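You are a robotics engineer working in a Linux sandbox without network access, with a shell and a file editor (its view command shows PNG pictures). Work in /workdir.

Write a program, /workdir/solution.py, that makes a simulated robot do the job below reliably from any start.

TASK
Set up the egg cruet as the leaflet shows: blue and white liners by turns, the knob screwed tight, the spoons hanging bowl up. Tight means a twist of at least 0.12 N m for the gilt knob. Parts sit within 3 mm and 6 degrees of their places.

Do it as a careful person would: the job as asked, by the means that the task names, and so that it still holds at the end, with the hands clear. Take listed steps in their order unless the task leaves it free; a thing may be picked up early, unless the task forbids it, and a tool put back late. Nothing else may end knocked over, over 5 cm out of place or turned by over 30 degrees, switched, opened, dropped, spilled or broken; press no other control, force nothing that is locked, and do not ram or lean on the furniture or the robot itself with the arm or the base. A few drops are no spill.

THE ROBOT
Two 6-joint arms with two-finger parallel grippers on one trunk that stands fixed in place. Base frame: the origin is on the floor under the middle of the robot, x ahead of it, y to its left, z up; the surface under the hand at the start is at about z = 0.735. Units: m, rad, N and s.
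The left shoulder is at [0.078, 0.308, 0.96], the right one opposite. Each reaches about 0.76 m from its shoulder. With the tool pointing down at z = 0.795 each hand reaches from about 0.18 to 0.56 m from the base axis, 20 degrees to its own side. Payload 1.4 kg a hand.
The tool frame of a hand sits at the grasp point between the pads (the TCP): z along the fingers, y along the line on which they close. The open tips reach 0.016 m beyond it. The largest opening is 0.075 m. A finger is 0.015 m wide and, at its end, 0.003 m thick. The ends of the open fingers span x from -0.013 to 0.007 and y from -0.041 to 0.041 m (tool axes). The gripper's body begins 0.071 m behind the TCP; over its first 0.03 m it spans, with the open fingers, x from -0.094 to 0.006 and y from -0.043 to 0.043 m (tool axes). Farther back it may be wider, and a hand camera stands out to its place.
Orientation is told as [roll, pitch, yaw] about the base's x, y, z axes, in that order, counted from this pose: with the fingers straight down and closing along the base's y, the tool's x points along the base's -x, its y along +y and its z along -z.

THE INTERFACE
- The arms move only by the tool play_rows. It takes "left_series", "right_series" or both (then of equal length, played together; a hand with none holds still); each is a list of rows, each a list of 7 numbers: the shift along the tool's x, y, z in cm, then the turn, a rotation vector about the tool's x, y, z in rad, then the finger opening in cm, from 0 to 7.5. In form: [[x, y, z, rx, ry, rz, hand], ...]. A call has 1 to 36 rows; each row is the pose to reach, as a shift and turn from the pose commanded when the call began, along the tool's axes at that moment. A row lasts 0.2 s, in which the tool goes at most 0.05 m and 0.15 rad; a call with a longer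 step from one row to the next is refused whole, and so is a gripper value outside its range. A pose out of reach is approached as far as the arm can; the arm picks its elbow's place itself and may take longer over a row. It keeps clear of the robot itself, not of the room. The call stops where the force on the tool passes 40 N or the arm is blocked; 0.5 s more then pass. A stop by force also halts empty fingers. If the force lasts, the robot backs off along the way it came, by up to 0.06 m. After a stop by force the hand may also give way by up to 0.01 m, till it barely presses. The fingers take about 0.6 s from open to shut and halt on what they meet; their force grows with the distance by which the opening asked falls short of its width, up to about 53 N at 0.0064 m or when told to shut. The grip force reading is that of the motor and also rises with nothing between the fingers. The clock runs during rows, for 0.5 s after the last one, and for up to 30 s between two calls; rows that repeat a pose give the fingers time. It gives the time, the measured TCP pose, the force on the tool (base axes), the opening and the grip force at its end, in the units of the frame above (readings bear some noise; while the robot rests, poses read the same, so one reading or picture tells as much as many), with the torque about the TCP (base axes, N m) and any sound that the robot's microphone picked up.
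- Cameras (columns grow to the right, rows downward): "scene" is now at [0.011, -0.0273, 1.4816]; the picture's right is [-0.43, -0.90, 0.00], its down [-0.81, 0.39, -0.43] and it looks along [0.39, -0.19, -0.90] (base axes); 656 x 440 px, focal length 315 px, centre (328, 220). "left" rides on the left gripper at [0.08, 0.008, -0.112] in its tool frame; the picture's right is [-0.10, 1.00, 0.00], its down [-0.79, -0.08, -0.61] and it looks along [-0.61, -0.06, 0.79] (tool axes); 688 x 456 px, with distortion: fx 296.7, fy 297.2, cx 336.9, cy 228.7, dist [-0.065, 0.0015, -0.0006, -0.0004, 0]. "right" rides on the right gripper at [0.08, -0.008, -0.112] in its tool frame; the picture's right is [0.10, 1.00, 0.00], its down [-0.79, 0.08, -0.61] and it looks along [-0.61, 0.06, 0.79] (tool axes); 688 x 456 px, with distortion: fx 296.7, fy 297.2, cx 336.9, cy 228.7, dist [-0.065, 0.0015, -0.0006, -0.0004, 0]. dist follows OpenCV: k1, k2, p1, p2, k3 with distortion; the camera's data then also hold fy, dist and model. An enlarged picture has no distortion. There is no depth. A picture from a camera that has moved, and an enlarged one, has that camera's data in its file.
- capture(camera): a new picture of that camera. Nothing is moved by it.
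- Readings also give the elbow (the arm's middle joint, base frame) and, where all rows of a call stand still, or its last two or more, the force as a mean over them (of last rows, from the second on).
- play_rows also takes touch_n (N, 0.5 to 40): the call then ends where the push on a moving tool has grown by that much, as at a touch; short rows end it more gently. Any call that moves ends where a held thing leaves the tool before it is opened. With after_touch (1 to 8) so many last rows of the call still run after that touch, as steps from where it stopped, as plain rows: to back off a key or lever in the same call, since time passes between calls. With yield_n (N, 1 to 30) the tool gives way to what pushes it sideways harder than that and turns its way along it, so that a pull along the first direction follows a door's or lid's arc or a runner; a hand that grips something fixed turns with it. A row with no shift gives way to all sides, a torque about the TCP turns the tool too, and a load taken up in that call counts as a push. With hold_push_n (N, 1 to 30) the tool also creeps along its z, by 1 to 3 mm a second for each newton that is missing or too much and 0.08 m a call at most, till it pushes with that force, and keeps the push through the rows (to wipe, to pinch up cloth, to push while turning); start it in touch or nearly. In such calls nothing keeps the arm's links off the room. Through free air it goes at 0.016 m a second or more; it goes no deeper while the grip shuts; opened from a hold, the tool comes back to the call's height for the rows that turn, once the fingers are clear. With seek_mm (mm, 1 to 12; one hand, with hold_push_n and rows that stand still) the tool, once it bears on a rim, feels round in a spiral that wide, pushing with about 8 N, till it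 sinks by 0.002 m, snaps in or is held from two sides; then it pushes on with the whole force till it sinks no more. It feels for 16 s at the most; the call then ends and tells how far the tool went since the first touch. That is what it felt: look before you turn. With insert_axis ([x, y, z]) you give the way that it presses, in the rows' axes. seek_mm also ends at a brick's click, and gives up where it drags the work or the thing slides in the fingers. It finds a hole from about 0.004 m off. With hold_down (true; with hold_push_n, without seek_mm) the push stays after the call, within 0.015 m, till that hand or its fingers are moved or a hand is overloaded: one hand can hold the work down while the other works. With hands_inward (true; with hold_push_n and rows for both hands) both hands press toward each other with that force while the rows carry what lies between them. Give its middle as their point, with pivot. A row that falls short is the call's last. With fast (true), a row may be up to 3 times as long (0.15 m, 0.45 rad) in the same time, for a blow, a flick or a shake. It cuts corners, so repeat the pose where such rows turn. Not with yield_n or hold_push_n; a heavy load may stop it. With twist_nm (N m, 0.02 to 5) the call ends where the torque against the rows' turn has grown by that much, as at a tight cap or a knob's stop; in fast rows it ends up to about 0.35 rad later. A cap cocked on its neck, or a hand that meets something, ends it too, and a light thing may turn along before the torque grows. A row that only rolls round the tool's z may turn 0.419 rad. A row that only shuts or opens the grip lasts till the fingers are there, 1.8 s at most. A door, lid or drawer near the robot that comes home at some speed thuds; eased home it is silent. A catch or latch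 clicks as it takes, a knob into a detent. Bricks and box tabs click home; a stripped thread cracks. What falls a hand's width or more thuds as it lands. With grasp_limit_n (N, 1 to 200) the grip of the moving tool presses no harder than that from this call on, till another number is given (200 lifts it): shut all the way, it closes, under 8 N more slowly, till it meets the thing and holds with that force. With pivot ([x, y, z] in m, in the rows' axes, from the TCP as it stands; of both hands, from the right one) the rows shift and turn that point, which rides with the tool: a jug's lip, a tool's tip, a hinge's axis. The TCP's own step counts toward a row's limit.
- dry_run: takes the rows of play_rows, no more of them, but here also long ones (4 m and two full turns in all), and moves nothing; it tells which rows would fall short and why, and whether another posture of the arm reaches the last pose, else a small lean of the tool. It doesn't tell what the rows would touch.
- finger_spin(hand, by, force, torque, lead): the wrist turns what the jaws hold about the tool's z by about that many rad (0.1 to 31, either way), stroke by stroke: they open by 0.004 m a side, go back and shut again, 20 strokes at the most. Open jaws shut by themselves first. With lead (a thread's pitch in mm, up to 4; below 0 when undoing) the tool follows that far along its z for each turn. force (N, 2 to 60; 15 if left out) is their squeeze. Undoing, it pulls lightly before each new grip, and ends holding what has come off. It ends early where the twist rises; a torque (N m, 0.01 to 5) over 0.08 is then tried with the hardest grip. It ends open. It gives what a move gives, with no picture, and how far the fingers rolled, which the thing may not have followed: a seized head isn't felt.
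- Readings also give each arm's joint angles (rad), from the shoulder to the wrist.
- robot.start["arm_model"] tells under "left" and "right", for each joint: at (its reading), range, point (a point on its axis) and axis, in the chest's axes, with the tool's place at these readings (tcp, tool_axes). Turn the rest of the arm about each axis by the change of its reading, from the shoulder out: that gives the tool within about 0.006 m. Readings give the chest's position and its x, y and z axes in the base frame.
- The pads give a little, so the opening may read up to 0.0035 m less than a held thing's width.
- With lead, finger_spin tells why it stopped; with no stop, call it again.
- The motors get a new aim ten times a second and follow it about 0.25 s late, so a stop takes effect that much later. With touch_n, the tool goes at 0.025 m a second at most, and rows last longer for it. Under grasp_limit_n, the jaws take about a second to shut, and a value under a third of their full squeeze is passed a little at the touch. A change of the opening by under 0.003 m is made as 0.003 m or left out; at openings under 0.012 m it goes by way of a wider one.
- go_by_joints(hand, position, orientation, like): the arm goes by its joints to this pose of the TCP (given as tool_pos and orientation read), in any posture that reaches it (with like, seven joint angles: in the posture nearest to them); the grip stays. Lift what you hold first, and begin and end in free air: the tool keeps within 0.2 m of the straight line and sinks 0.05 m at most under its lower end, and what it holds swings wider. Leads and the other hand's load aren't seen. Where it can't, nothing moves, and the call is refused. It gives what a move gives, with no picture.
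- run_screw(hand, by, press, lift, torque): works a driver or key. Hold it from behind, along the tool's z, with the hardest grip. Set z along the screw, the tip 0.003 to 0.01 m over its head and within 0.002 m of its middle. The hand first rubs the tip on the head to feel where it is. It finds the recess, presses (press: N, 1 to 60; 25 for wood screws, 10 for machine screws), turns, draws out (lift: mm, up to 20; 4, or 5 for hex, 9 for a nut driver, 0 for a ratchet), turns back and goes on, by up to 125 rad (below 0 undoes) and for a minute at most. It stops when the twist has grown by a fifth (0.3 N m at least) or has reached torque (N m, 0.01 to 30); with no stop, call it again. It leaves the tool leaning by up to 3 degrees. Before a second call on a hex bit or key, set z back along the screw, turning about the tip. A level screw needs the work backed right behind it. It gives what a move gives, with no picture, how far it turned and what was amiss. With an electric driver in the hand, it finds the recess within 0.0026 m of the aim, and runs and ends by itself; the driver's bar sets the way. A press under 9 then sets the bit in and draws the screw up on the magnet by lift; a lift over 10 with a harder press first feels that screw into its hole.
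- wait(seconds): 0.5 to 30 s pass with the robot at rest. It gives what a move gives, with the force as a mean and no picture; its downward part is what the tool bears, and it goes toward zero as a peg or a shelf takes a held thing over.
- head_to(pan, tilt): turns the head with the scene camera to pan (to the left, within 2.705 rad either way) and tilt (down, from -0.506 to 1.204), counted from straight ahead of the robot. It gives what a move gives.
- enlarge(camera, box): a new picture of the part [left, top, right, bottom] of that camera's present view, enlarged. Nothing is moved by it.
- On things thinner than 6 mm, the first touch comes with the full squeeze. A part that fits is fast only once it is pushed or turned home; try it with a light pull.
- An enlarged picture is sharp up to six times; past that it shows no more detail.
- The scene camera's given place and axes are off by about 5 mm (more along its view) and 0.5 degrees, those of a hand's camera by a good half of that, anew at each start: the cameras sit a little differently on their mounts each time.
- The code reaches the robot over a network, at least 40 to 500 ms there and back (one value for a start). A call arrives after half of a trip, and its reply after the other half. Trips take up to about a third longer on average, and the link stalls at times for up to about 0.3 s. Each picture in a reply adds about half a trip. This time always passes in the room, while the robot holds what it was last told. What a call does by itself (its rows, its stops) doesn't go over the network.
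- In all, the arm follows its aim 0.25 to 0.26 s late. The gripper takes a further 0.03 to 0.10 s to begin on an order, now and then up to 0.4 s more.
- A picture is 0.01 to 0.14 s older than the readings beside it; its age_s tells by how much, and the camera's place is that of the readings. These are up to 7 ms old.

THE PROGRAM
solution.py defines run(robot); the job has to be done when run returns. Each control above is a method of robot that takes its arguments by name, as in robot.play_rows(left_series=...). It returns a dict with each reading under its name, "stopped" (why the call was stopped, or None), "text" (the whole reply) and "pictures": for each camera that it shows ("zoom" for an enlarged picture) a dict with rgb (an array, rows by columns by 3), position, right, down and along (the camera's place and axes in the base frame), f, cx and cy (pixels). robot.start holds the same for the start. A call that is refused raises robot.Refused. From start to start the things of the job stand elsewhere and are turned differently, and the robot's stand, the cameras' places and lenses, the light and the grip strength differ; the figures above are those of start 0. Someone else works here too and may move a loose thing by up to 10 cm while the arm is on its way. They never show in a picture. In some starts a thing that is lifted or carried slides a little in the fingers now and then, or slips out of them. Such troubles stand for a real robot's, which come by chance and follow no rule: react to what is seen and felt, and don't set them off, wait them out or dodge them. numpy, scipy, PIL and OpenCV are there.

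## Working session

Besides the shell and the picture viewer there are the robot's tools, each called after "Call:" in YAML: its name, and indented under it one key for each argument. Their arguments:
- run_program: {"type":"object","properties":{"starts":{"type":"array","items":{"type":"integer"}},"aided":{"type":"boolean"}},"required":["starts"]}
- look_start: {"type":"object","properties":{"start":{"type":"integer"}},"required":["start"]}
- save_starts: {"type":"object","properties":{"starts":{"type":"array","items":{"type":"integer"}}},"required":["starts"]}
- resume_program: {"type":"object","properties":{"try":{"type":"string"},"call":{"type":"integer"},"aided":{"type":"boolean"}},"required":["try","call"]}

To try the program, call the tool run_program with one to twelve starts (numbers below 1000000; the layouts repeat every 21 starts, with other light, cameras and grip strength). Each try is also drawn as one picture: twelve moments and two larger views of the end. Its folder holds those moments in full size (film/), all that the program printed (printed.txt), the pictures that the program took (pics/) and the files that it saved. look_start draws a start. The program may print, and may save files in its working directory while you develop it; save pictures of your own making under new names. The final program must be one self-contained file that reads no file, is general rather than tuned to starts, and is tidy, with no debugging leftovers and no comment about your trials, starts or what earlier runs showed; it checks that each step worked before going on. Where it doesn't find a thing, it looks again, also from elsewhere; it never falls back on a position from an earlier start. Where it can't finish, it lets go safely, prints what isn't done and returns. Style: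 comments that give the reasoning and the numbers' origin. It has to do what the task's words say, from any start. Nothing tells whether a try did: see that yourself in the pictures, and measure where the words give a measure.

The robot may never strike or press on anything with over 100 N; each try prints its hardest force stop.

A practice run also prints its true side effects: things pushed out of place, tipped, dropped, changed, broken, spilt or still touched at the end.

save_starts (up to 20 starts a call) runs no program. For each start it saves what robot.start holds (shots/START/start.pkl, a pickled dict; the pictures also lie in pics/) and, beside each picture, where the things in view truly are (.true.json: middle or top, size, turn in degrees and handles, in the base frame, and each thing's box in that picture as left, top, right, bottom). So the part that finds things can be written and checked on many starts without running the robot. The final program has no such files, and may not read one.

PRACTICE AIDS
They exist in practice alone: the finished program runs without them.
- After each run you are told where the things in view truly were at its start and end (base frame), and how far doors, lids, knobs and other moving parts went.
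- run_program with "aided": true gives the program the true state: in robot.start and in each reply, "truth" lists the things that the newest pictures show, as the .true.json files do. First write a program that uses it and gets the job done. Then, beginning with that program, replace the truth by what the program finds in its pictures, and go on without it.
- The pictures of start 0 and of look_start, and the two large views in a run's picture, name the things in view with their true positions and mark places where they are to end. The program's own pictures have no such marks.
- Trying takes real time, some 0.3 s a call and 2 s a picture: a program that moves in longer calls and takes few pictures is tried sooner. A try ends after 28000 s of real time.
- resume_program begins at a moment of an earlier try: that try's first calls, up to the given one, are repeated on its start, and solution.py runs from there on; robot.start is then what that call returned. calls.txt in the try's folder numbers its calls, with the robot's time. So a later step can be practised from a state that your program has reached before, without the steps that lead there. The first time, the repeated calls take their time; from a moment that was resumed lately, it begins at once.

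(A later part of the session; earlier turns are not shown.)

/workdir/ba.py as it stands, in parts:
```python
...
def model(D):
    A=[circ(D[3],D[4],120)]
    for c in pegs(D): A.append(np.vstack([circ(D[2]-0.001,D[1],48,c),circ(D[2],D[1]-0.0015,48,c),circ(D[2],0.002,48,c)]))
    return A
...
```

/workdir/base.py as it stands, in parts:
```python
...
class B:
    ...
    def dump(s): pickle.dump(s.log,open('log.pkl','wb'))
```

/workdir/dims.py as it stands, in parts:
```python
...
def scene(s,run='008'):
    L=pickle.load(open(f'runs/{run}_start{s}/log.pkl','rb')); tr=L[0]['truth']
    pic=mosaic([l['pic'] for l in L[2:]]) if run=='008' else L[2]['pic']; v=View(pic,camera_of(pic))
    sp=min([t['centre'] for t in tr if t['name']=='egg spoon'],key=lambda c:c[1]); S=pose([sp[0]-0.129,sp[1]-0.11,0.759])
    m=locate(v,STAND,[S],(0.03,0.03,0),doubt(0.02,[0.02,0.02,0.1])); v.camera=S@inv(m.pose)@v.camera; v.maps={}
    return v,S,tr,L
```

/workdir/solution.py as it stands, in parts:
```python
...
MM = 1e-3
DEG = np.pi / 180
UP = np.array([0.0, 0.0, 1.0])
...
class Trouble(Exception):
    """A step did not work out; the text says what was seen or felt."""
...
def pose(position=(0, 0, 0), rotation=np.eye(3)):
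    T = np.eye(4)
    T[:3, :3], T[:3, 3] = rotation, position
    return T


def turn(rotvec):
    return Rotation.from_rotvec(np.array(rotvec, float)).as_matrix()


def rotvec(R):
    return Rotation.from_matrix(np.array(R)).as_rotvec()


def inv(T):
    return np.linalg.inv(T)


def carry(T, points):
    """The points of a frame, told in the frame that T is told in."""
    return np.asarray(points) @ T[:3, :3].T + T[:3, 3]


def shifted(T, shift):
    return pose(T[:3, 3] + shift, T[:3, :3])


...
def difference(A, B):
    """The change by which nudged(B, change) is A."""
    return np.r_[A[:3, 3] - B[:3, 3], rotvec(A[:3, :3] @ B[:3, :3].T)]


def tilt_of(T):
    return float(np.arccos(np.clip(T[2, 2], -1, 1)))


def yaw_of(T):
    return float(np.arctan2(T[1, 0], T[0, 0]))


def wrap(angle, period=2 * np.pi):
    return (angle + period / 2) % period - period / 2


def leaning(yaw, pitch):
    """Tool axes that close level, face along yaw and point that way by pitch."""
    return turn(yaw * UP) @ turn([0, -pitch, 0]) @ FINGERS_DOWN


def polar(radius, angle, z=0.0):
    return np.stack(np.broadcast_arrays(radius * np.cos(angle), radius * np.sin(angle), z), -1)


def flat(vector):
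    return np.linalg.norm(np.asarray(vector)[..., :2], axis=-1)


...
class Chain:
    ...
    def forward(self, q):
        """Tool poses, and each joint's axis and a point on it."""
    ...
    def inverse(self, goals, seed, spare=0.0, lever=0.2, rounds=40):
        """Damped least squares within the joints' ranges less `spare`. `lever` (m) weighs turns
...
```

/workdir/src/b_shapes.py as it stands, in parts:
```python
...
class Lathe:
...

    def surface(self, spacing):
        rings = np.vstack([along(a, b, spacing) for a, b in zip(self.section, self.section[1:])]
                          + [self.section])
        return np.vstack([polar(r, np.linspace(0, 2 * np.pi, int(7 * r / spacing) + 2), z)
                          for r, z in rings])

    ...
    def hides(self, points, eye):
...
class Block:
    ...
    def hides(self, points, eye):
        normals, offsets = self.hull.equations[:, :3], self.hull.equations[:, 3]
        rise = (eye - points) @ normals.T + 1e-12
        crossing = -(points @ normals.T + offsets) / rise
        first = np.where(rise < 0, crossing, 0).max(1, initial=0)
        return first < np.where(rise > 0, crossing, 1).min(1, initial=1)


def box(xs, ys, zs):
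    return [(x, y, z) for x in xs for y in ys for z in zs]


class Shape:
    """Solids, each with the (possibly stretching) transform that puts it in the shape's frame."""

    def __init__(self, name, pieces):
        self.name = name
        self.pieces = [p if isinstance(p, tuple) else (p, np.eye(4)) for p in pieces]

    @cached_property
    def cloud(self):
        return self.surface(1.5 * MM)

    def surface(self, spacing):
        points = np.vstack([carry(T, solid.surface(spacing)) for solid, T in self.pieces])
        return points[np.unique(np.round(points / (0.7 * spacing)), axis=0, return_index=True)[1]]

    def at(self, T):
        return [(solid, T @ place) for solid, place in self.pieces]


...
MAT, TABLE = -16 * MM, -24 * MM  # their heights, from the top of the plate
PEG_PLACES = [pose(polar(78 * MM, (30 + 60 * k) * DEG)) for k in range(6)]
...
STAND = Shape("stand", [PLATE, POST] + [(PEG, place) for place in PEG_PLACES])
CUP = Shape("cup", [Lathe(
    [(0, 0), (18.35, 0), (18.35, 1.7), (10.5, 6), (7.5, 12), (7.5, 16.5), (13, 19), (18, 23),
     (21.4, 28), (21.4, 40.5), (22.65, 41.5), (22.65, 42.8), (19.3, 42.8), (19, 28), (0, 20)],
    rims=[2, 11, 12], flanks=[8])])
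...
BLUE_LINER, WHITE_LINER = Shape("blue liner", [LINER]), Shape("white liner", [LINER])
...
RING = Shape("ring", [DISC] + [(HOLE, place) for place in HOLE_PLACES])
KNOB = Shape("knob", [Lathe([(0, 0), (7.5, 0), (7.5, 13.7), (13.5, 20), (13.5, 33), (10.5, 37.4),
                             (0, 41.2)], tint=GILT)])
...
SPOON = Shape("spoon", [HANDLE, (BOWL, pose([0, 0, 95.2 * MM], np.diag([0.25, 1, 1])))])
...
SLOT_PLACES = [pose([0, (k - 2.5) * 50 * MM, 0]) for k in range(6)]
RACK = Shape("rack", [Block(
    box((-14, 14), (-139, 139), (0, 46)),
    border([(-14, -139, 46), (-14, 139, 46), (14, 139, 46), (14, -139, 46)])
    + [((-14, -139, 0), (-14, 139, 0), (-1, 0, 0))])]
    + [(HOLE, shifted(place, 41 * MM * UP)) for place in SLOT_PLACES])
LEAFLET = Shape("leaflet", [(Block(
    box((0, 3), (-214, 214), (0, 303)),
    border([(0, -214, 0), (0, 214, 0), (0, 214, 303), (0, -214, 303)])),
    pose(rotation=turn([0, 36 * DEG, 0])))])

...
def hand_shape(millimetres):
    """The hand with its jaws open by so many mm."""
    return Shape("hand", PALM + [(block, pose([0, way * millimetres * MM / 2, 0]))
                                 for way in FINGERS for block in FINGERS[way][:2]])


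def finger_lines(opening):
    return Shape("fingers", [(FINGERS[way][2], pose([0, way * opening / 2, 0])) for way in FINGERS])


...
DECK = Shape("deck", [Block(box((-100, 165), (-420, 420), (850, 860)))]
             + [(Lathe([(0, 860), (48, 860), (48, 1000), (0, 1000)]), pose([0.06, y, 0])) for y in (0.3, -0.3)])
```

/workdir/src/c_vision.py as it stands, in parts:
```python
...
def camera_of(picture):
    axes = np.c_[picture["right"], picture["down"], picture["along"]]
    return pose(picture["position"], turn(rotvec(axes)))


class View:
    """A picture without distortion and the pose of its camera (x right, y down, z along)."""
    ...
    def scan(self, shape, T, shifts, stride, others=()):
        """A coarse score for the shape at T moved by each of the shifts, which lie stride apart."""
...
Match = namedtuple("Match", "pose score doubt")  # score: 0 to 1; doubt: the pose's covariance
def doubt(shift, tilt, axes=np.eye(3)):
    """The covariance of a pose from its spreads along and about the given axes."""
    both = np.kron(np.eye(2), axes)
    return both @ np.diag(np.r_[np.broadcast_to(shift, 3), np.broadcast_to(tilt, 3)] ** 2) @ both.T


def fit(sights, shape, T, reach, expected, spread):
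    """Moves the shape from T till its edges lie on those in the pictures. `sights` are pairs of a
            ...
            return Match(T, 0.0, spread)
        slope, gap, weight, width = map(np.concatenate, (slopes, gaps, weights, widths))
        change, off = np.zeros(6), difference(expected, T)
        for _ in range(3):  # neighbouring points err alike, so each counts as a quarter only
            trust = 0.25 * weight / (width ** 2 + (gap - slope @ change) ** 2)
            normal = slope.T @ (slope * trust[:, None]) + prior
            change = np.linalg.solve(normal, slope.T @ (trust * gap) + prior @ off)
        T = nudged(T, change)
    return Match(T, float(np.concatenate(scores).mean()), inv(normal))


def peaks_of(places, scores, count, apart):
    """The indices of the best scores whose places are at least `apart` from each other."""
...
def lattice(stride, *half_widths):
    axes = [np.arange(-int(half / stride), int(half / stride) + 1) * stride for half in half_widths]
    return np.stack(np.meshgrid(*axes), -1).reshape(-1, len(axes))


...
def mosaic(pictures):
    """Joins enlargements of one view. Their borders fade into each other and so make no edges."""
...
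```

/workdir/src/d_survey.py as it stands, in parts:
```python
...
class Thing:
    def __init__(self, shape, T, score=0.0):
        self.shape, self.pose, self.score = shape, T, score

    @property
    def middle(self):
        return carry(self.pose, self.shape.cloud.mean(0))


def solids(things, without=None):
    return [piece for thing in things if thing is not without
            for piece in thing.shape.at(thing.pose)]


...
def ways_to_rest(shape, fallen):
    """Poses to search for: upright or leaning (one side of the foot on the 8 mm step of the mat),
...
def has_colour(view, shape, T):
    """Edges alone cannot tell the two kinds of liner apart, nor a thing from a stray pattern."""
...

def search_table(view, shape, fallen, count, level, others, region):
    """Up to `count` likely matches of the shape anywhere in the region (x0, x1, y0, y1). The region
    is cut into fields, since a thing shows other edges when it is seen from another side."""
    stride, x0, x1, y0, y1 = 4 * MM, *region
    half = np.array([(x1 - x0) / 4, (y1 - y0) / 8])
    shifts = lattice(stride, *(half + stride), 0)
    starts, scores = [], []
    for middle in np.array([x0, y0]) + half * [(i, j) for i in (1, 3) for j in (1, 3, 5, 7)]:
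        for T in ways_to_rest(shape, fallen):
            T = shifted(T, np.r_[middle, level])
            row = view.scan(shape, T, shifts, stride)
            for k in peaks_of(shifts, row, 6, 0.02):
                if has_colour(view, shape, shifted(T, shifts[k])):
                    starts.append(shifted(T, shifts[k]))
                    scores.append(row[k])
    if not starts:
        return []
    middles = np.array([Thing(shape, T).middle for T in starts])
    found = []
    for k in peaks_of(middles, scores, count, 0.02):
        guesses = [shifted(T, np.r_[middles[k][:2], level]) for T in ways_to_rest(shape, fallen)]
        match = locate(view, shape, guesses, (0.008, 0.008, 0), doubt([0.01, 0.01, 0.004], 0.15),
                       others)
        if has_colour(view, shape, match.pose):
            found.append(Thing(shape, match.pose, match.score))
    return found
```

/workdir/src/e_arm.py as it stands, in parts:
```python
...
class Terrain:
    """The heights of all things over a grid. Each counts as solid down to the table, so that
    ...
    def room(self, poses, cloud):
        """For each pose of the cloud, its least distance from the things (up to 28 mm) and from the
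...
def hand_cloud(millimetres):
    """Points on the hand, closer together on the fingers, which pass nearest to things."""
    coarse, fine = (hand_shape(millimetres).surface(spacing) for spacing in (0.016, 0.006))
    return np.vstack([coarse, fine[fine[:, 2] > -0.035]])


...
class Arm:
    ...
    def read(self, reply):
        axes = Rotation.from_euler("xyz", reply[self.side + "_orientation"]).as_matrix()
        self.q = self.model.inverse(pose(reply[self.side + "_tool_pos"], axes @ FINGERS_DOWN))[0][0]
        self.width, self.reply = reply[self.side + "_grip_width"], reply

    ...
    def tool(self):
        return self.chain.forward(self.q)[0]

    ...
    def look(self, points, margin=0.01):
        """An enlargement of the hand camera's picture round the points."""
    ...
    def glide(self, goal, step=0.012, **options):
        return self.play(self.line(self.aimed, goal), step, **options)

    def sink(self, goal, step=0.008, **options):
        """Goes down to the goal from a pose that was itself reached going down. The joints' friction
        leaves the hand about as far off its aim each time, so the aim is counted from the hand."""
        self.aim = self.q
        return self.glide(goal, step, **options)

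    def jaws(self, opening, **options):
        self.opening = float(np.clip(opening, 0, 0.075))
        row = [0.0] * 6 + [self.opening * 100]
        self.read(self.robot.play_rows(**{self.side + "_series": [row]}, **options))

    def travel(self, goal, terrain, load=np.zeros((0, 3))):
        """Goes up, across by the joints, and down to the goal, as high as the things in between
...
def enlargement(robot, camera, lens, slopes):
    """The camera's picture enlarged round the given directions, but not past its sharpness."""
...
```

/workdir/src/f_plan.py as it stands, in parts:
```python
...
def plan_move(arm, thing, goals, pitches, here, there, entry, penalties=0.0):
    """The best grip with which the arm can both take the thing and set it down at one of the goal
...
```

```bash
cd /workdir; python - <<'E'
s=open('src/d_survey.py').read()
s=s.replace("return carry(self.pose, self.shape.cloud.mean(0))","return carry(self.pose, self.shape.middle)")
s=s.replace('''def solids(things, without=None):
    return [piece for thing in things if thing is not without
            for piece in thing.shape.at(thing.pose)]
''','''def solids(things, *without):
    return [piece for thing in things if thing not in without
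            for piece in thing.shape.at(thing.pose)]
''')
a=s.index('def search_table')
s=s[:a]+'''def likely_places(view, shape, fallen, count, middle, others):
    """Up to `count` places round `middle` where the shape may be, best first. The table is cut into
    fields, since a thing shows other edges when it is seen from another side."""
    stride, half = 4 * MM, TABLE_HALF / [2, 4]
    shifts = lattice(stride, *(half + stride), 0)
    places, scores = [], []
    for field in half * [(i, j) for i in (-1, 1) for j in (-3, -1, 1, 3)]:
        for T in ways_to_rest(shape, fallen):
            T = shifted(T, middle + np.r_[field, 0])
            row = view.scan(shape, T, shifts, stride)
            for k in peaks_of(shifts, row, 6, 0.02):
                if has_colour(view, shape, shifted(T, shifts[k])):
                    places.append(carry(T, shape.middle) + shifts[k])
                    scores.append(row[k])
    if not places:
        return []
    places, scores = np.array(places), np.array(scores)
    for solid, T in others:  # what a known thing covers in the picture is explained by that thing
        scores[solid.hides(carry(inv(T), places), carry(inv(T), view.camera[:3, 3]))] *= 0.5
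    return [np.r_[places[k][:2], middle[2]] for k in peaks_of(places, scores, count, 0.02)]


TABLE_HALF = np.array([0.3, 0.5])  # the kit's spread round the stand, and 10 cm for what is moved
ON_TABLE = doubt([0.01, 0.01, 0.004], 0.15)  # 4 mm: it stands on the mat or beside it
SURE = 0.5  # the least score of a true match


class Scene:
    """What the head's camera sees while both arms are out of its way. The world's frame is the
    base frame, set right by the few mm and tenths of a degree that make the stand level."""

    def __init__(self, robot):
        self.robot, self.correction = robot, np.eye(4)
        self.things = [Thing(DECK, np.eye(4))]
        self.stand = self.rack = None

    def face(self, pan):
        self.robot.head_to(pan=pan, tilt=1.05)  # from the deck's edge to beyond the arms' reach
        self.lens = self.robot.capture(camera="scene")["pictures"]["scene"]
        return self.view(self.lens)

    def view(self, picture):
        return View(picture, camera_of(picture) @ self.correction)

    def enlarged(self, points):
        seen = carry(inv(camera_of(self.lens) @ self.correction), points)
        return enlargement(self.robot, "scene", self.lens, seen[:, :2] / seen[:, 2:])

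    def close_view(self, middle, half=0.06):
        return self.view(self.enlarged(middle + lattice(half, half, half, 0)))

    @property
    def floor(self):
        return self.stand.pose[2, 3] + MAT

    @property
    def table_middle(self):
        return np.r_[self.stand.pose[:2, 3] + [0.05, 0], self.floor - 3 * MM]

    def table_view(self):
        corners = np.array(box((-1, 1), (-0.4, 0.4), (0,))) * np.r_[TABLE_HALF, 0]
        return self.view(mosaic([self.enlarged(self.table_middle + corners + [0, y * TABLE_HALF[1], 0])
                                 for y in (-0.62, 0, 0.62)]))

    def find_fixtures(self):
        """The stand, the leaflet and the rack with its spoons."""
        for pan in (0.0, 0.35, -0.35):
            view = self.face(pan)
            guesses = pose([0.42, 0, 0.735 - TABLE]) @ spun(np.arange(-30, 30, 6) * DEG)
            loose = doubt(0.02, [0.02, 0.02, 0.1])
            rough = locate(view, STAND, guesses, (0.2, 0.36, 0), loose, tries=5).pose
            stand = locate(self.close_view(rough[:3, 3], 0.12), STAND,
                           rough @ spun(np.arange(-30, 30, 4) * DEG), (0.012, 0.012, 0), loose)
            if stand.score > 0.7:
                break
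        else:
            raise Trouble("the stand is nowhere to be seen")
        level = pose(stand.pose[:3, 3], turn(wrap(yaw_of(stand.pose), 60 * DEG) * UP))
        askew = pose(stand.pose[:3, 3], turn(yaw_of(stand.pose) * UP)) @ inv(stand.pose)
        self.correction = inv(view.camera) @ askew @ view.camera
        self.stand = Thing(STAND, level)
        leaflet = locate(self.view(self.lens), LEAFLET,
                         pose(level[:3, 3] + [0.35, 0, TABLE]) @ spun(np.arange(-24, 25, 3) * DEG),
                         (0.12, 0.3, 0), doubt([0.02, 0.02, 0.003], [0.01, 0.05, 0.1]))
        self.things += [self.stand] + [Thing(LEAFLET, leaflet.pose)] * (leaflet.score > SURE)
        upright = doubt([0.02, 0.02, 0.001], [0.003, 0.003, 0.1])
        rack = locate(self.table_view(), FULL_RACK,
                      pose(level[:3, 3] + [0.08, 0, MAT]) @ spun(np.arange(-15, 16, 2.5) * DEG),
                      (0.16, 0.36, 0), upright, tries=5)
        if rack.score < SURE:
            raise Trouble("the rack with the spoons is nowhere to be seen")
        self.rack = Thing(RACK, rack.pose)
        self.things += [self.rack] + [Thing(SPOON, rack.pose @ slot) for slot in SLOT_PLACES]

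    def loose(self, *shapes):
        return [thing for thing in self.things if thing.shape in shapes and not thing.seated]

    def missing(self):
        counts = {shape: count - sum(thing.shape is shape for thing in self.things)
                  for shape, count in KIT.items()}
        return {shape: count for shape, count in counts.items() if count > 0}

    def survey(self):
        """Checks that each loose part is still where it was, and searches for those that aren't."""
        view = self.table_view()
        for thing in self.loose(*KIT):
            score = fit([(view, solids(self.things, thing))], thing.shape, thing.pose, 1.0 * MM,
                        thing.pose, doubt(1.5 * MM, 0.03)).score
            if score < max(0.7 * thing.score, 0.3):
                self.things.remove(thing)
            thing.score = thing.score or score
        for fallen in (False, True):
            self.search(view, fallen)

    def search(self, view, fallen):
        """Takes a close look at each likely place, and keeps the best matches that don't overlap."""
        found, close_views, others = [], [], solids(self.things)
        for shape, count in self.missing().items():
            for place in likely_places(view, shape, fallen, count + 3, self.table_middle, others):
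                guesses = [shifted(T, place) for T in ways_to_rest(shape, fallen)]
                rough = locate(view, shape, guesses, (0.008, 0.008, 0), ON_TABLE, others)
                if rough.score < 0.35 or not self.is_free(Thing(shape, rough.pose)):
                    continue
                near = [v for at, v in close_views if flat(at - place) < 0.02]
                if not near:
                    close_views.append((place, self.close_view(place + 0.015 * UP)))
                    near = [close_views[-1][1]]
                match = locate(near[0], shape, guesses, (0.008, 0.008, 0), ON_TABLE, others, tries=4)
                if match.score > SURE and has_colour(near[0], shape, match.pose):
                    found.append((match.score, Thing(shape, match.pose)))
        for _, thing in sorted(found, key=lambda pair: -pair[0]):
            if thing.shape in self.missing() and self.is_free(thing):
                self.things.append(thing)

    def is_free(self, thing):
        """Two things can't be in one place: is the middle of this one clear of the others?"""
        return not any(np.linalg.norm(carry(other.pose, other.shape.cloud[::9]) - thing.middle,
                                      axis=1).min() < 0.016 for other in self.things)
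'''
s=s.replace('''    def __init__(self, shape, T, score=0.0):
        self.shape, self.pose, self.score = shape, T, score
''','''    def __init__(self, shape, T, seated=False):
        self.shape, self.pose, self.seated = shape, T, seated
        self.score = 0.0  # how well it first matched in the view of the whole table
''')
open('src/d_survey.py','w').write(s)
s=open('src/b_shapes.py').read()
s=s.replace('''    def surface(self, spacing):
        points = np.vstack([carry(T, solid''','''    @cached_property
    def middle(self):
        return self.cloud.mean(0)

    def surface(self, spacing):
        points = np.vstack([carry(T, solid''')
s=s.replace('''LEAFLET = Shape''','''FULL_RACK = Shape("rack", RACK.pieces + [piece for slot in SLOT_PLACES for piece in SPOON.at(slot)])
KIT = {CUP: 6, BLUE_LINER: 3, WHITE_LINER: 3, RING: 1, KNOB: 1, SPOON: 6}
LEAFLET = Shape''')
s=s.replace('''box((0, 3), (-214, 214), (0, 303)),''','''box((0, 3), (-214, 214), (0, 303)),''').replace("36 * DEG","40 * DEG")
open('src/b_shapes.py','w').write(s)
s=open('src/c_vision.py').read()
s=s.replace('''    return Match(T, float(np.concatenate(scores).mean()), inv(normal))''','''    scores = np.concatenate(scores)  # a handful of points may match anything
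    return Match(T, float(scores.sum() / max(len(scores), 30)), inv(normal))''')
open('src/c_vision.py','w').write(s)
E
cat > src/g_job.py <<'E'


# ---------------------------------------------------------------- the job

def parking_pose(arm):
    """Beside its own shoulder, where the arm hides nothing of the table from the head."""
    way = np.sign(arm.model.points[0][1])
    return pose([0.12, 0.53 * way, 0.97], leaning(1.3 * way, 0.1))


class Job:
    def __init__(self, robot):
        self.robot, self.scene = robot, Scene(robot)
        self.arms = [Arm(robot, side) for side in ("left", "right")]

    def terrain(self, *without):
        floor = self.scene.floor if self.scene.stand else 0.735 - TABLE + MAT
        return Terrain([thing for thing in self.scene.things if thing not in without], floor)

    def park(self, arm):
        if np.linalg.norm(difference(arm.aimed, parking_pose(arm))) > 0.15:
            arm.travel(parking_pose(arm), self.terrain())

    # ------------------------------------------------------------ finding the hand by the stand

    def sight_stand(self, arm, view, window, others=()):
        """Where the stand with all that sits on it seems to be from this hand. Each such sight also
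        improves the arm's calibration; the answer is given in the improved frame."""
        stand, seated = self.scene.stand, [t for t in self.scene.things if t.seated]
        whole = Shape("cruet", STAND.pieces + [piece for thing in seated if thing.shape is not SPOON
                                               for piece in thing.shape.at(inv(stand.pose) @ thing.pose)])
        others = solids(self.scene.things, stand, *seated) + arm.solids + list(others)
        tilt = min(0.07, 4 * window)
        guesses = stand.pose @ spun(np.arange(-int(tilt / 0.03), int(tilt / 0.03) + 1) * 0.03)
        match = locate(view, whole, guesses, (window, window, 0.6 * window), doubt(window, tilt), others)
        if match.score < SURE:
            raise Trouble(f"the {arm.side} hand can't make out the stand")
        marks, before = polar(0.078, np.arange(3) * 120 * DEG, 0.02), view.camera
        arm.calibrate(carry(match.pose, marks), carry(stand.pose, marks))
        view.camera = arm.tool @ arm.mount
        return view.camera @ inv(before) @ match.pose

    def calibrate(self, arm):
        """Looks at the stand from several sides. The same pictures show the fingertips, which tell
        where the camera sits on the hand."""
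        middle, terrain = self.scene.stand.pose[:3, 3], self.terrain()
        bearing = np.arctan2(*(middle - arm.model.points[0])[1::-1])
        sights = []
        for swing, pitch in ((0, 5), (45, 15), (0, 30), (-45, 15), (-80, 0), (80, 0)):
            R = leaning(bearing + swing * DEG, pitch * DEG)
            eye = R @ arm.mount[:3, 3]  # the camera looks through between the fingers at the stand
            poses = np.array([pose(middle + 0.04 * UP - far * eye / eye[2] * -1, R)
                              for far in np.arange(0.07, 0.2, 0.01)])
            clear = (terrain.room(poses, hand_cloud(75)) > 0.025) & (arm.chain.inverse(poses)[1] > 0.005)
            clear &= poses[:, 2, 3] > middle[2] + (0.13 if sights else 0.16)
            if not clear.any():
                continue
            arm.travel(poses[np.argmax(clear)], terrain)
            rim = carry(self.scene.stand.pose, polar(0.105, np.arange(12) * 30 * DEG))
            tips = carry(arm.tool, box((-0.02, 0.01), (-0.045, 0.045), (0.016,)))
            window = 0.04 if not sights else 0.02
            view = arm.look(np.vstack([rim, tips]), window)
            self.sight_stand(arm, view, window)
            sights.append((view, arm.width))
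        if len(sights) < 2:
            raise Trouble(f"the {arm.side} hand can't get a view of the stand")
        for view, _ in sights:
            view.camera = arm.mount
        lines, spread = finger_lines(arm.width), doubt(4 * MM, 0.002)
        shifts = lattice(1.5 * MM, 9 * MM, 9 * MM, 10 * MM)
        scores = sum(view.scan(lines, np.eye(4), shifts, 1.5 * MM) for view, _ in sights)
        fingers = fit([(view, []) for view, _ in sights], lines, pose(shifts[np.argmax(scores)]),
                      2 * MM, np.eye(4), spread)
        arm.seen_tcp = carry(inv(arm.mount), fingers.pose[:3, 3])
        arm.calibrate()

    # ------------------------------------------------------------ taking and setting down

    def take(self, plan):
        """Hovers, looks, comes down, grips and lifts."""
        arm, thing, handling = plan.arm, plan.thing, HANDLING[plan.thing.shape]
        arm.opening = handling.width + JAW_PLAY
        arm.travel(shifted(thing.pose @ plan.grip, 0.04 * UP), self.terrain())
        view = arm.look(carry(thing.pose, thing.shape.cloud[::20]), 0.025)
        others = solids(self.scene.things, thing) + arm.solids
        match = locate(view, thing.shape, [thing.pose], (0.018, 0.018, 0.012), doubt(0.008, 0.04), others)
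        if match.score < 0.4:
            raise Trouble(f"the {thing.shape.name} is not where it was")
        grasp = match.pose @ plan.grip
        arm.sink(shifted(grasp, 0.02 * UP))
        if arm.sink(grasp, touch_n=12) and arm.tool[2, 3] > grasp[2, 3] + 3 * MM:
            raise Trouble(f"the fingers met something on their way down to the {thing.shape.name}")
        arm.jaws(0, grasp_limit_n=handling.squeeze)
        if abs(arm.width - handling.width) > 5 * MM:
            raise Trouble(f"the {thing.shape.name} is not between the fingers")
        self.scene.things.remove(thing)
        held = inv(arm.tool) @ match.pose
        held[1, 3] -= carry(held, handling.height * UP)[1]  # the jaws have centred it
        arm.glide(shifted(arm.aimed, (handling.lift + 0.035) * UP))
        return held

    def sight_held(self, arm, view, shape, held):
        """How the thing sits in the fingers. The pads keep it centred, but it may slide or swing."""
        spread = doubt([4 * MM, 1 * MM, 4 * MM], [0.03, 0.1, 0.05], arm.tool[:3, :3])
        match = locate(view, shape, [arm.tool @ held], (0.006, 0.006, 0.006), spread, arm.solids)
        if match.score < 0.4:
            raise Trouble(f"the {shape.name} can't be made out in the fingers")
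        return inv(arm.tool) @ match.pose

    def seat(self, plan, held):
        arm, shape, handling = plan.arm, plan.thing.shape, HANDLING[plan.thing.shape]
        stand = self.scene.stand.pose
        place = inv(stand) @ plan.goal
        load = carry(held, shape.surface(0.008))
        arm.travel(shifted(plan.goal @ inv(held), (handling.entry + 0.018) * UP), self.terrain(), load)
        for gap in (0.009, 0.003):
            marks = carry(stand, polar(0.09, np.arange(12) * 30 * DEG))
            marks = marks[flat(marks - plan.goal[:3, 3]) < 0.11]
            view = arm.look(np.vstack([marks, carry(arm.tool, load)]), 0.015)
            seen = self.sight_stand(arm, view, 0.006, shape.at(arm.tool @ held))
            held = self.sight_held(arm, view, shape, held)
            goal = seen @ place @ inv(held)
            arm.sink(shifted(goal, (handling.entry + gap) * UP))
        arm.sink(shifted(goal, -1.5 * MM * UP), touch_n=8)
        short = arm.tool[2, 3] - goal[2, 3]
        arm.jaws(arm.width + JAW_PLAY)
        arm.glide(shifted(arm.aimed, 0.035 * UP))
        self.scene.things.append(Thing(shape, plan.goal, seated=True))
        return short

    def plan_for(self, thing, seat):
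        handling, terrain = HANDLING[thing.shape], self.terrain(thing)
        hosts = [t for t in self.scene.things if t.seated and flat(t.pose[:3, 3] - seat[:3, 3]) < 0.01]
        there = self.terrain(thing, *hosts, *[self.scene.stand] * (flat(seat[:3, 3] - self.scene.stand.pose[:3, 3]) < 0.01))
        goals = seat @ spun(np.arange(handling.alike) * 2 * np.pi / handling.alike)
        plans = [plan_move(arm, thing, goals, np.arange(-25, 56, 5) * DEG, terrain, there, handling.entry)
                 for arm in self.arms]
        return min(filter(None, plans), key=lambda plan: plan.cost, default=None)

    def fill(self, seats):
        seats = [(shape, self.scene.stand.pose @ place) for shape, place in seats]
        while seats:
            self.scene.survey()
            loose = self.scene.loose(*{shape for shape, _ in seats})
            ways = [[flat(thing.middle - seat[:3, 3]) ** 2 + (thing.shape is not shape)
                     for shape, seat in seats] for thing in loose]
            plans = [(self.plan_for(loose[i], seats[j][1]), j) for i, j in zip(*linear_sum_assignment(ways))]
            plan, j = min((p for p in plans if p[0]), key=lambda p: p[0].cost)
            self.seat(plan, self.take(plan))
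            del seats[j]
            self.park(plan.arm)

    def prepare(self):
        for arm in self.arms:
            self.park(arm)
        self.scene.find_fixtures()
        self.scene.survey()
        for arm in self.arms:
            self.calibrate(arm)
            self.park(arm)

    def run(self):
        self.prepare()
        self.fill([(CUP, place) for place in PEG_PLACES])


def run(robot):
    Job(robot).run()
E
cat > src/z_dev.py <<'E'


# ================================================================ development only
import pickle, time, traceback
np.set_printoptions(precision=4, suppress=True, linewidth=170)
_LOG = open('log.txt', 'w'); _REC = []; _STATE = dict(depth=0, n=0, t0=time.time(), job=None)
def log(*a): print('[%3d %5.0f]' % (_STATE['n'], time.time() - _STATE['t0']), *a, file=_LOG, flush=True)
def ptxt(T): return '%s t%.1f y%.0f' % ((T[:3, 3] * 1000).round(1), tilt_of(T) / DEG, yaw_of(T) / DEG)
def dtxt(A, B): d = difference(A, B); return '%s %s' % ((d[:3] * 1000).round(1), (d[3:] / DEG).round(1))
def _registry():
    out = {}
    for name in ('STAND', 'CUP', 'BLUE_LINER', 'RING', 'KNOB', 'SPOON', 'RACK', 'LEAFLET', 'DECK'):
        for i, (s, _) in enumerate(globals()[name].pieces): out.setdefault(id(s), (name, i))
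    for i, (s, _) in enumerate(hand_shape(0).pieces): out[id(s)] = ('hand', i)
    return out
_REG = _registry()
_view_init = View.__init__
def _vi(self, picture, camera): _view_init(self, picture, camera); self.picture = picture
View.__init__ = _vi
_locate = locate
def locate(view, shape, guesses, window, spread, others=(), tries=3):
    m = _locate(view, shape, guesses, window, spread, others, tries)
    if view.size[0] < 700 and 'along' in view.picture:
        hand = view.camera[2, 3] < 1.3
        if not hasattr(view, 'jpg'): view.jpg = cv2.imencode('.jpg', view.picture['rgb'], [1, 97, cv2.IMWRITE_JPEG_SAMPLING_FACTOR, cv2.IMWRITE_JPEG_SAMPLING_FACTOR_444])[1]
        _REC.append(dict(n=_STATE['n'], jpg=view.jpg, lens={k: view.picture[k] for k in ('f', 'cx', 'cy')}, camera=view.camera.copy(), name=shape.name, hand=hand,
                         pieces=[(_REG.get(id(s)), T) for s, T in shape.pieces], guesses=np.array(guesses), window=window, spread=spread, tries=tries,
                         others=[(_REG.get(id(s)), T) for s, T in others], pose=m.pose, score=m.score, tag=_STATE.get('tag')))
        if hand: log('  #%d %s %.2f' % (len(_REC) - 1, shape.name, m.score), dtxt(m.pose, guesses[len(guesses) // 2]))
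    return m
def _wrap(cls, name, after=None, before=None):
    f = getattr(cls, name)
    def g(self, *a, **k):
        if before: before(self, *a, **k)
        r = f(self, *a, **k)
        if after: after(self, r, *a, **k)
        return r
    setattr(cls, name, g)
def _moved(tag):
    return lambda s, r, goal, *a, **k: log(' ', tag, s.side[0], 'err', dtxt(s.tool, goal), 'F', s.reply[s.side + '_force'], 'w %.1f' % (s.width * 1000), s.reply['stopped'] or '')
_wrap(Arm, 'glide', _moved('glide')); _wrap(Arm, 'travel', _moved('travel'))
_wrap(Arm, 'jaws', lambda s, r, *a, **k: log('  jaws', 'w %.1f' % (s.width * 1000), 'f', s.reply[s.side + '_grasp_force'], 'F', s.reply[s.side + '_force']))
_wrap(Job, 'calibrate', lambda s, r, arm: log('CAL', arm.side, (arm.errors[:6] / DEG).round(1), (arm.errors[6:9] * 1000).round(1), (arm.errors[12:15] * 1000).round(1)))
def _plan(s, p, *a):
    _STATE['tag'] = 'take'
    log('TAKE', p.thing.shape.name, p.arm.side, 'cost %.2f' % p.cost, ptxt(p.thing.pose), 'pitch %.0f' % (np.arccos(-p.grip[2, 2]) / DEG), '->', ptxt(p.goal))
_wrap(Job, 'take', before=_plan)
_wrap(Job, 'seat', lambda s, r, *a: log('SEATED', r), lambda s, *a: _STATE.update(tag='seat'))
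def _surveyed(s, r):
    old = _STATE.get('known', []); _STATE['known'] = list(s.things)
    log('SURVEY missing', {k.name: v for k, v in s.missing().items()}, 'new', '; '.join(t.shape.name + ptxt(t.pose) for t in s.loose(*KIT) if t not in old and (old or t.shape is KNOB or tilt_of(t.pose) > 0.1)))
_wrap(Scene, 'survey', _surveyed)
class _Robot:
    def __init__(s, r): s.r = r; s.start = r.start; s.Refused = r.Refused
    def __getattr__(s, name):
        def f(**k):
            r = getattr(s.r, name)(**k); _STATE['n'] += name != 'dry_run'; _STATE['reply'] = r
            if r.get('truth'): _STATE['truth'] = r['truth']
            extra = [l for l in r['text'].split('\n') if any(w in l.lower() for w in ('sound', 'heard', 'short', 'slip', 'left the'))]
            if extra or name == 'finger_spin': log('   TEXT', name, extra if name != 'finger_spin' else r['text'][:400])
            return r
        return f
_run = run
def run(robot):
    try: (globals().get('experiment') or _run)(_Robot(robot))
    except Exception: log(traceback.format_exc()); print(traceback.format_exc()[-300:])
    finally: log('END'); pickle.dump(_REC, open('rec.pkl', 'wb'))
E
cat > src/z_exp.py <<'E'
def experiment(robot):
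    job=Job(robot); a=job.arms[1]; T0=a.model.forward(a.aim)[0]
    def dry(Ts): log(robot.dry_run(right_series=[[float(x) for x in [*(inv(T0)@t)[:3,3]*100,*rotvec((inv(T0)@t)[:3,:3]),7.5]] for t in Ts])['text'][:260])
    dry([pose([0.12,-0.05,z],leaning(0.9,0)) for z in np.arange(0.96,0.7,-0.02)])
    dry([pose([x,-0.05,0.74],leaning(0.9,0)) for x in np.arange(0.3,0.1,-0.02)])
    job.run()
E
cat > mk.sh <<'E'
#!/bin/bash
cd /workdir; cat src/[a-x]_*.py > solution.py
[ "$1" = final ] || cat src/z_dev.py >> solution.py
[ "$1" = exp ] && cat src/z_exp.py >> solution.py
python -m py_compile solution.py; wc -l solution.py
E
chmod +x mk.sh; rm src/z_collect.py; sed -i 's/- far \* eye \/ eye\[2\] \* -1/+ far * eye \/ eye[2]/' src/g_job.py; ./mk.sh exp
```

```text
1291 solution.py
```

Call:
run_program:
  starts: [4]

```text
start 4: the program ran to its end; ended at 1 s after 3 calls; force stops 0; side effects: none; picture: runs/010_start4/film.png
truly, at the start (base frame, m): silver egg cup middle [0.335, -0.033, 0.764], turned -90.0 degrees; blue china liner middle [0.459, -0.011, 0.76], turned 91.0 degrees; silver egg cup middle [0.424, -0.369, 0.764], turned -65.0 degrees; white china liner middle [0.431, 0.092, 0.76], turned 55.0 degrees; silver egg cup middle [0.357, 0.079, 0.764], turned 155.0 degrees; blue china liner middle [0.486, 0.163, 0.76], turned -5.0 degrees; silver egg cup middle [0.406, -0.461, 0.764], turned 129.0 degrees; white china liner middle [0.507, -0.35, 0.76], turned 147.0 degrees; silver egg cup middle [0.361, 0.168, 0.764], turned -31.0 degrees; blue china liner middle [0.485, -0.473, 0.76], turned 127.0 degrees; silver egg cup middle [0.335, -0.537, 0.764], turned -90.0 degrees; white china liner middle [0.425, -0.537, 0.76],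 turned -90.0 degrees; spoon ring middle [0.629, -0.471, 0.75], turned 22.0 degrees; egg spoon middle [0.549, -0.093, 0.798], turned -90.0 degrees; egg spoon middle [0.549, -0.043, 0.798], turned -90.0 degrees; egg spoon middle [0.549, 0.007, 0.798], turned -90.0 degrees
truly, at the end (base frame, m): silver egg cup middle [0.335, -0.033, 0.764], turned -90.0 degrees; blue china liner middle [0.459, -0.011, 0.76], turned 91.0 degrees; silver egg cup middle [0.424, -0.369, 0.764], turned -65.0 degrees; white china liner middle [0.431, 0.092, 0.76], turned 55.0 degrees; silver egg cup middle [0.357, 0.079, 0.764], turned 155.0 degrees; blue china liner middle [0.486, 0.163, 0.76], turned -5.0 degrees; silver egg cup middle [0.406, -0.461, 0.764], turned 129.0 degrees; white china liner middle [0.507, -0.35, 0.76], turned 147.0 degrees; silver egg cup middle [0.361, 0.168, 0.764], turned -31.0 degrees; blue china liner middle [0.485, -0.473, 0.76], turned 127.0 degrees; silver egg cup middle [0.335, -0.537, 0.764], turned -90.0 degrees; white china liner middle [0.425, -0.537, 0.76], turned -90.0 degrees; spoon ring middle [0.629, -0.471, 0.75], turned 22.0 degrees; egg spoon middle [0.549, -0.093, 0.798], turned -90.0 degrees; egg spoon middle [0.549, -0.043, 0.798], turned -90.0 degrees; egg spoon middle [0.549, 0.007, 0.798], turned -90.0 degrees
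e)(**k); _STATE['n'] += name != 'dry_run'; _STATE['reply'] = r
           ~~~~~~~~~~~~^^
Refused: 7.51 is not a number from 0 to 7.5
```

```bash
cd /workdir && ls && cat mk.sh && wc -l src/*.py && cat runs/010_start4/log.txt | head -30
```

```text
__pycache__
ba.pkl
ba.py
ba2.py
ba3.py
base.py
dev.py
dims.py
feas.py
gm.py
grid.py
kcal.py
kin.py
mk.sh
mont.py
pics
prof.py
runs
shots
solution.py
src
start0
t1.py
t2.py
tab.py
vis.py
#!/bin/bash
cd /workdir; cat src/[a-x]_*.py > solution.py
[ "$1" = final ] || cat src/z_dev.py >> solution.py
[ "$1" = exp ] && cat src/z_exp.py >> solution.py
python -m py_compile solution.py; wc -l solution.py
  152 src/a_core.py
  224 src/b_shapes.py
  224 src/c_vision.py
  190 src/d_survey.py
  192 src/e_arm.py
   68 src/f_plan.py
  168 src/g_job.py
   67 src/z_dev.py
    6 src/z_exp.py
 1291 total
[  0     0]    TEXT dry_run ["right hand would fall short: row 6, 7, 8, 9, 10, 11, 12, 13 (row 6: the arm would meet the robot's body; short by 0.015 m and 0.0 rad; no clear posture reaches the last pose from here)"]
[  0     0] right hand would fall short: row 6, 7, 8, 9, 10, 11, 12, 13 (row 6: the arm would meet the robot's body; short by 0.015 m and 0.0 rad; no clear posture reaches the last pose from here)
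[  0     0]    TEXT dry_run ["right hand would fall short: row 5, 6, 7, 8, 9, 10 (row 5: the arm would meet the robot's body; short by 0.005 m and 0.0 rad; no clear posture reaches the last pose from here)"]
[  0     0] right hand would fall short: row 5, 6, 7, 8, 9, 10 (row 5: the arm would meet the robot's body; short by 0.005 m and 0.0 rad; no clear posture reaches the last pose from here)
[  0     2] Traceback (most recent call last):
  File "solution.py", line 1283, in run
    try: (globals().get('experiment') or _run)(_Robot(robot))
         ~~~~~~~~~~~~~~~~~~~~~~~~~~~~~~~~~~~~~^^^^^^^^^^^^^^^
  File "solution.py", line 1291, in experiment
    job.run()
    ~~~~~~~^^
  File "solution.py", line 1213, in run
    self.prepare()
    ~~~~~~~~~~~~^^
  File "solution.py", line 1205, in prepare
    self.park(arm)
    ~~~~~~~~~^^^^^
  File "solution.py", line 1072, in park
    arm.travel(parking_pose(arm), self.terrain())
    ~~~~~~~~~~^^^^^^^^^^^^^^^^^^^^^^^^^^^^^^^^^^^
  File "solution.py", line 1253, in g
    r = f(self, *a, **k)
  File "solution.py", line 970, in travel
    stop = self.play(best[2], 0.03)
  File "solution.py", line 925, in play
    self.read(self.robot.play_rows(**{self.side + "_series": series}, **options))
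              ~~~~~~~~~~~~~~~~~~~~^^^^^^^^^^^^^^^^^^^^^^^^^^^^^^^^^^^^^^^^^^^^^^
  File "solution.py", line 1275, in f
    r = getattr(s.r, name)(**k); _STATE['n'] += name != 'dry_run'; _STATE['reply'] = r
```

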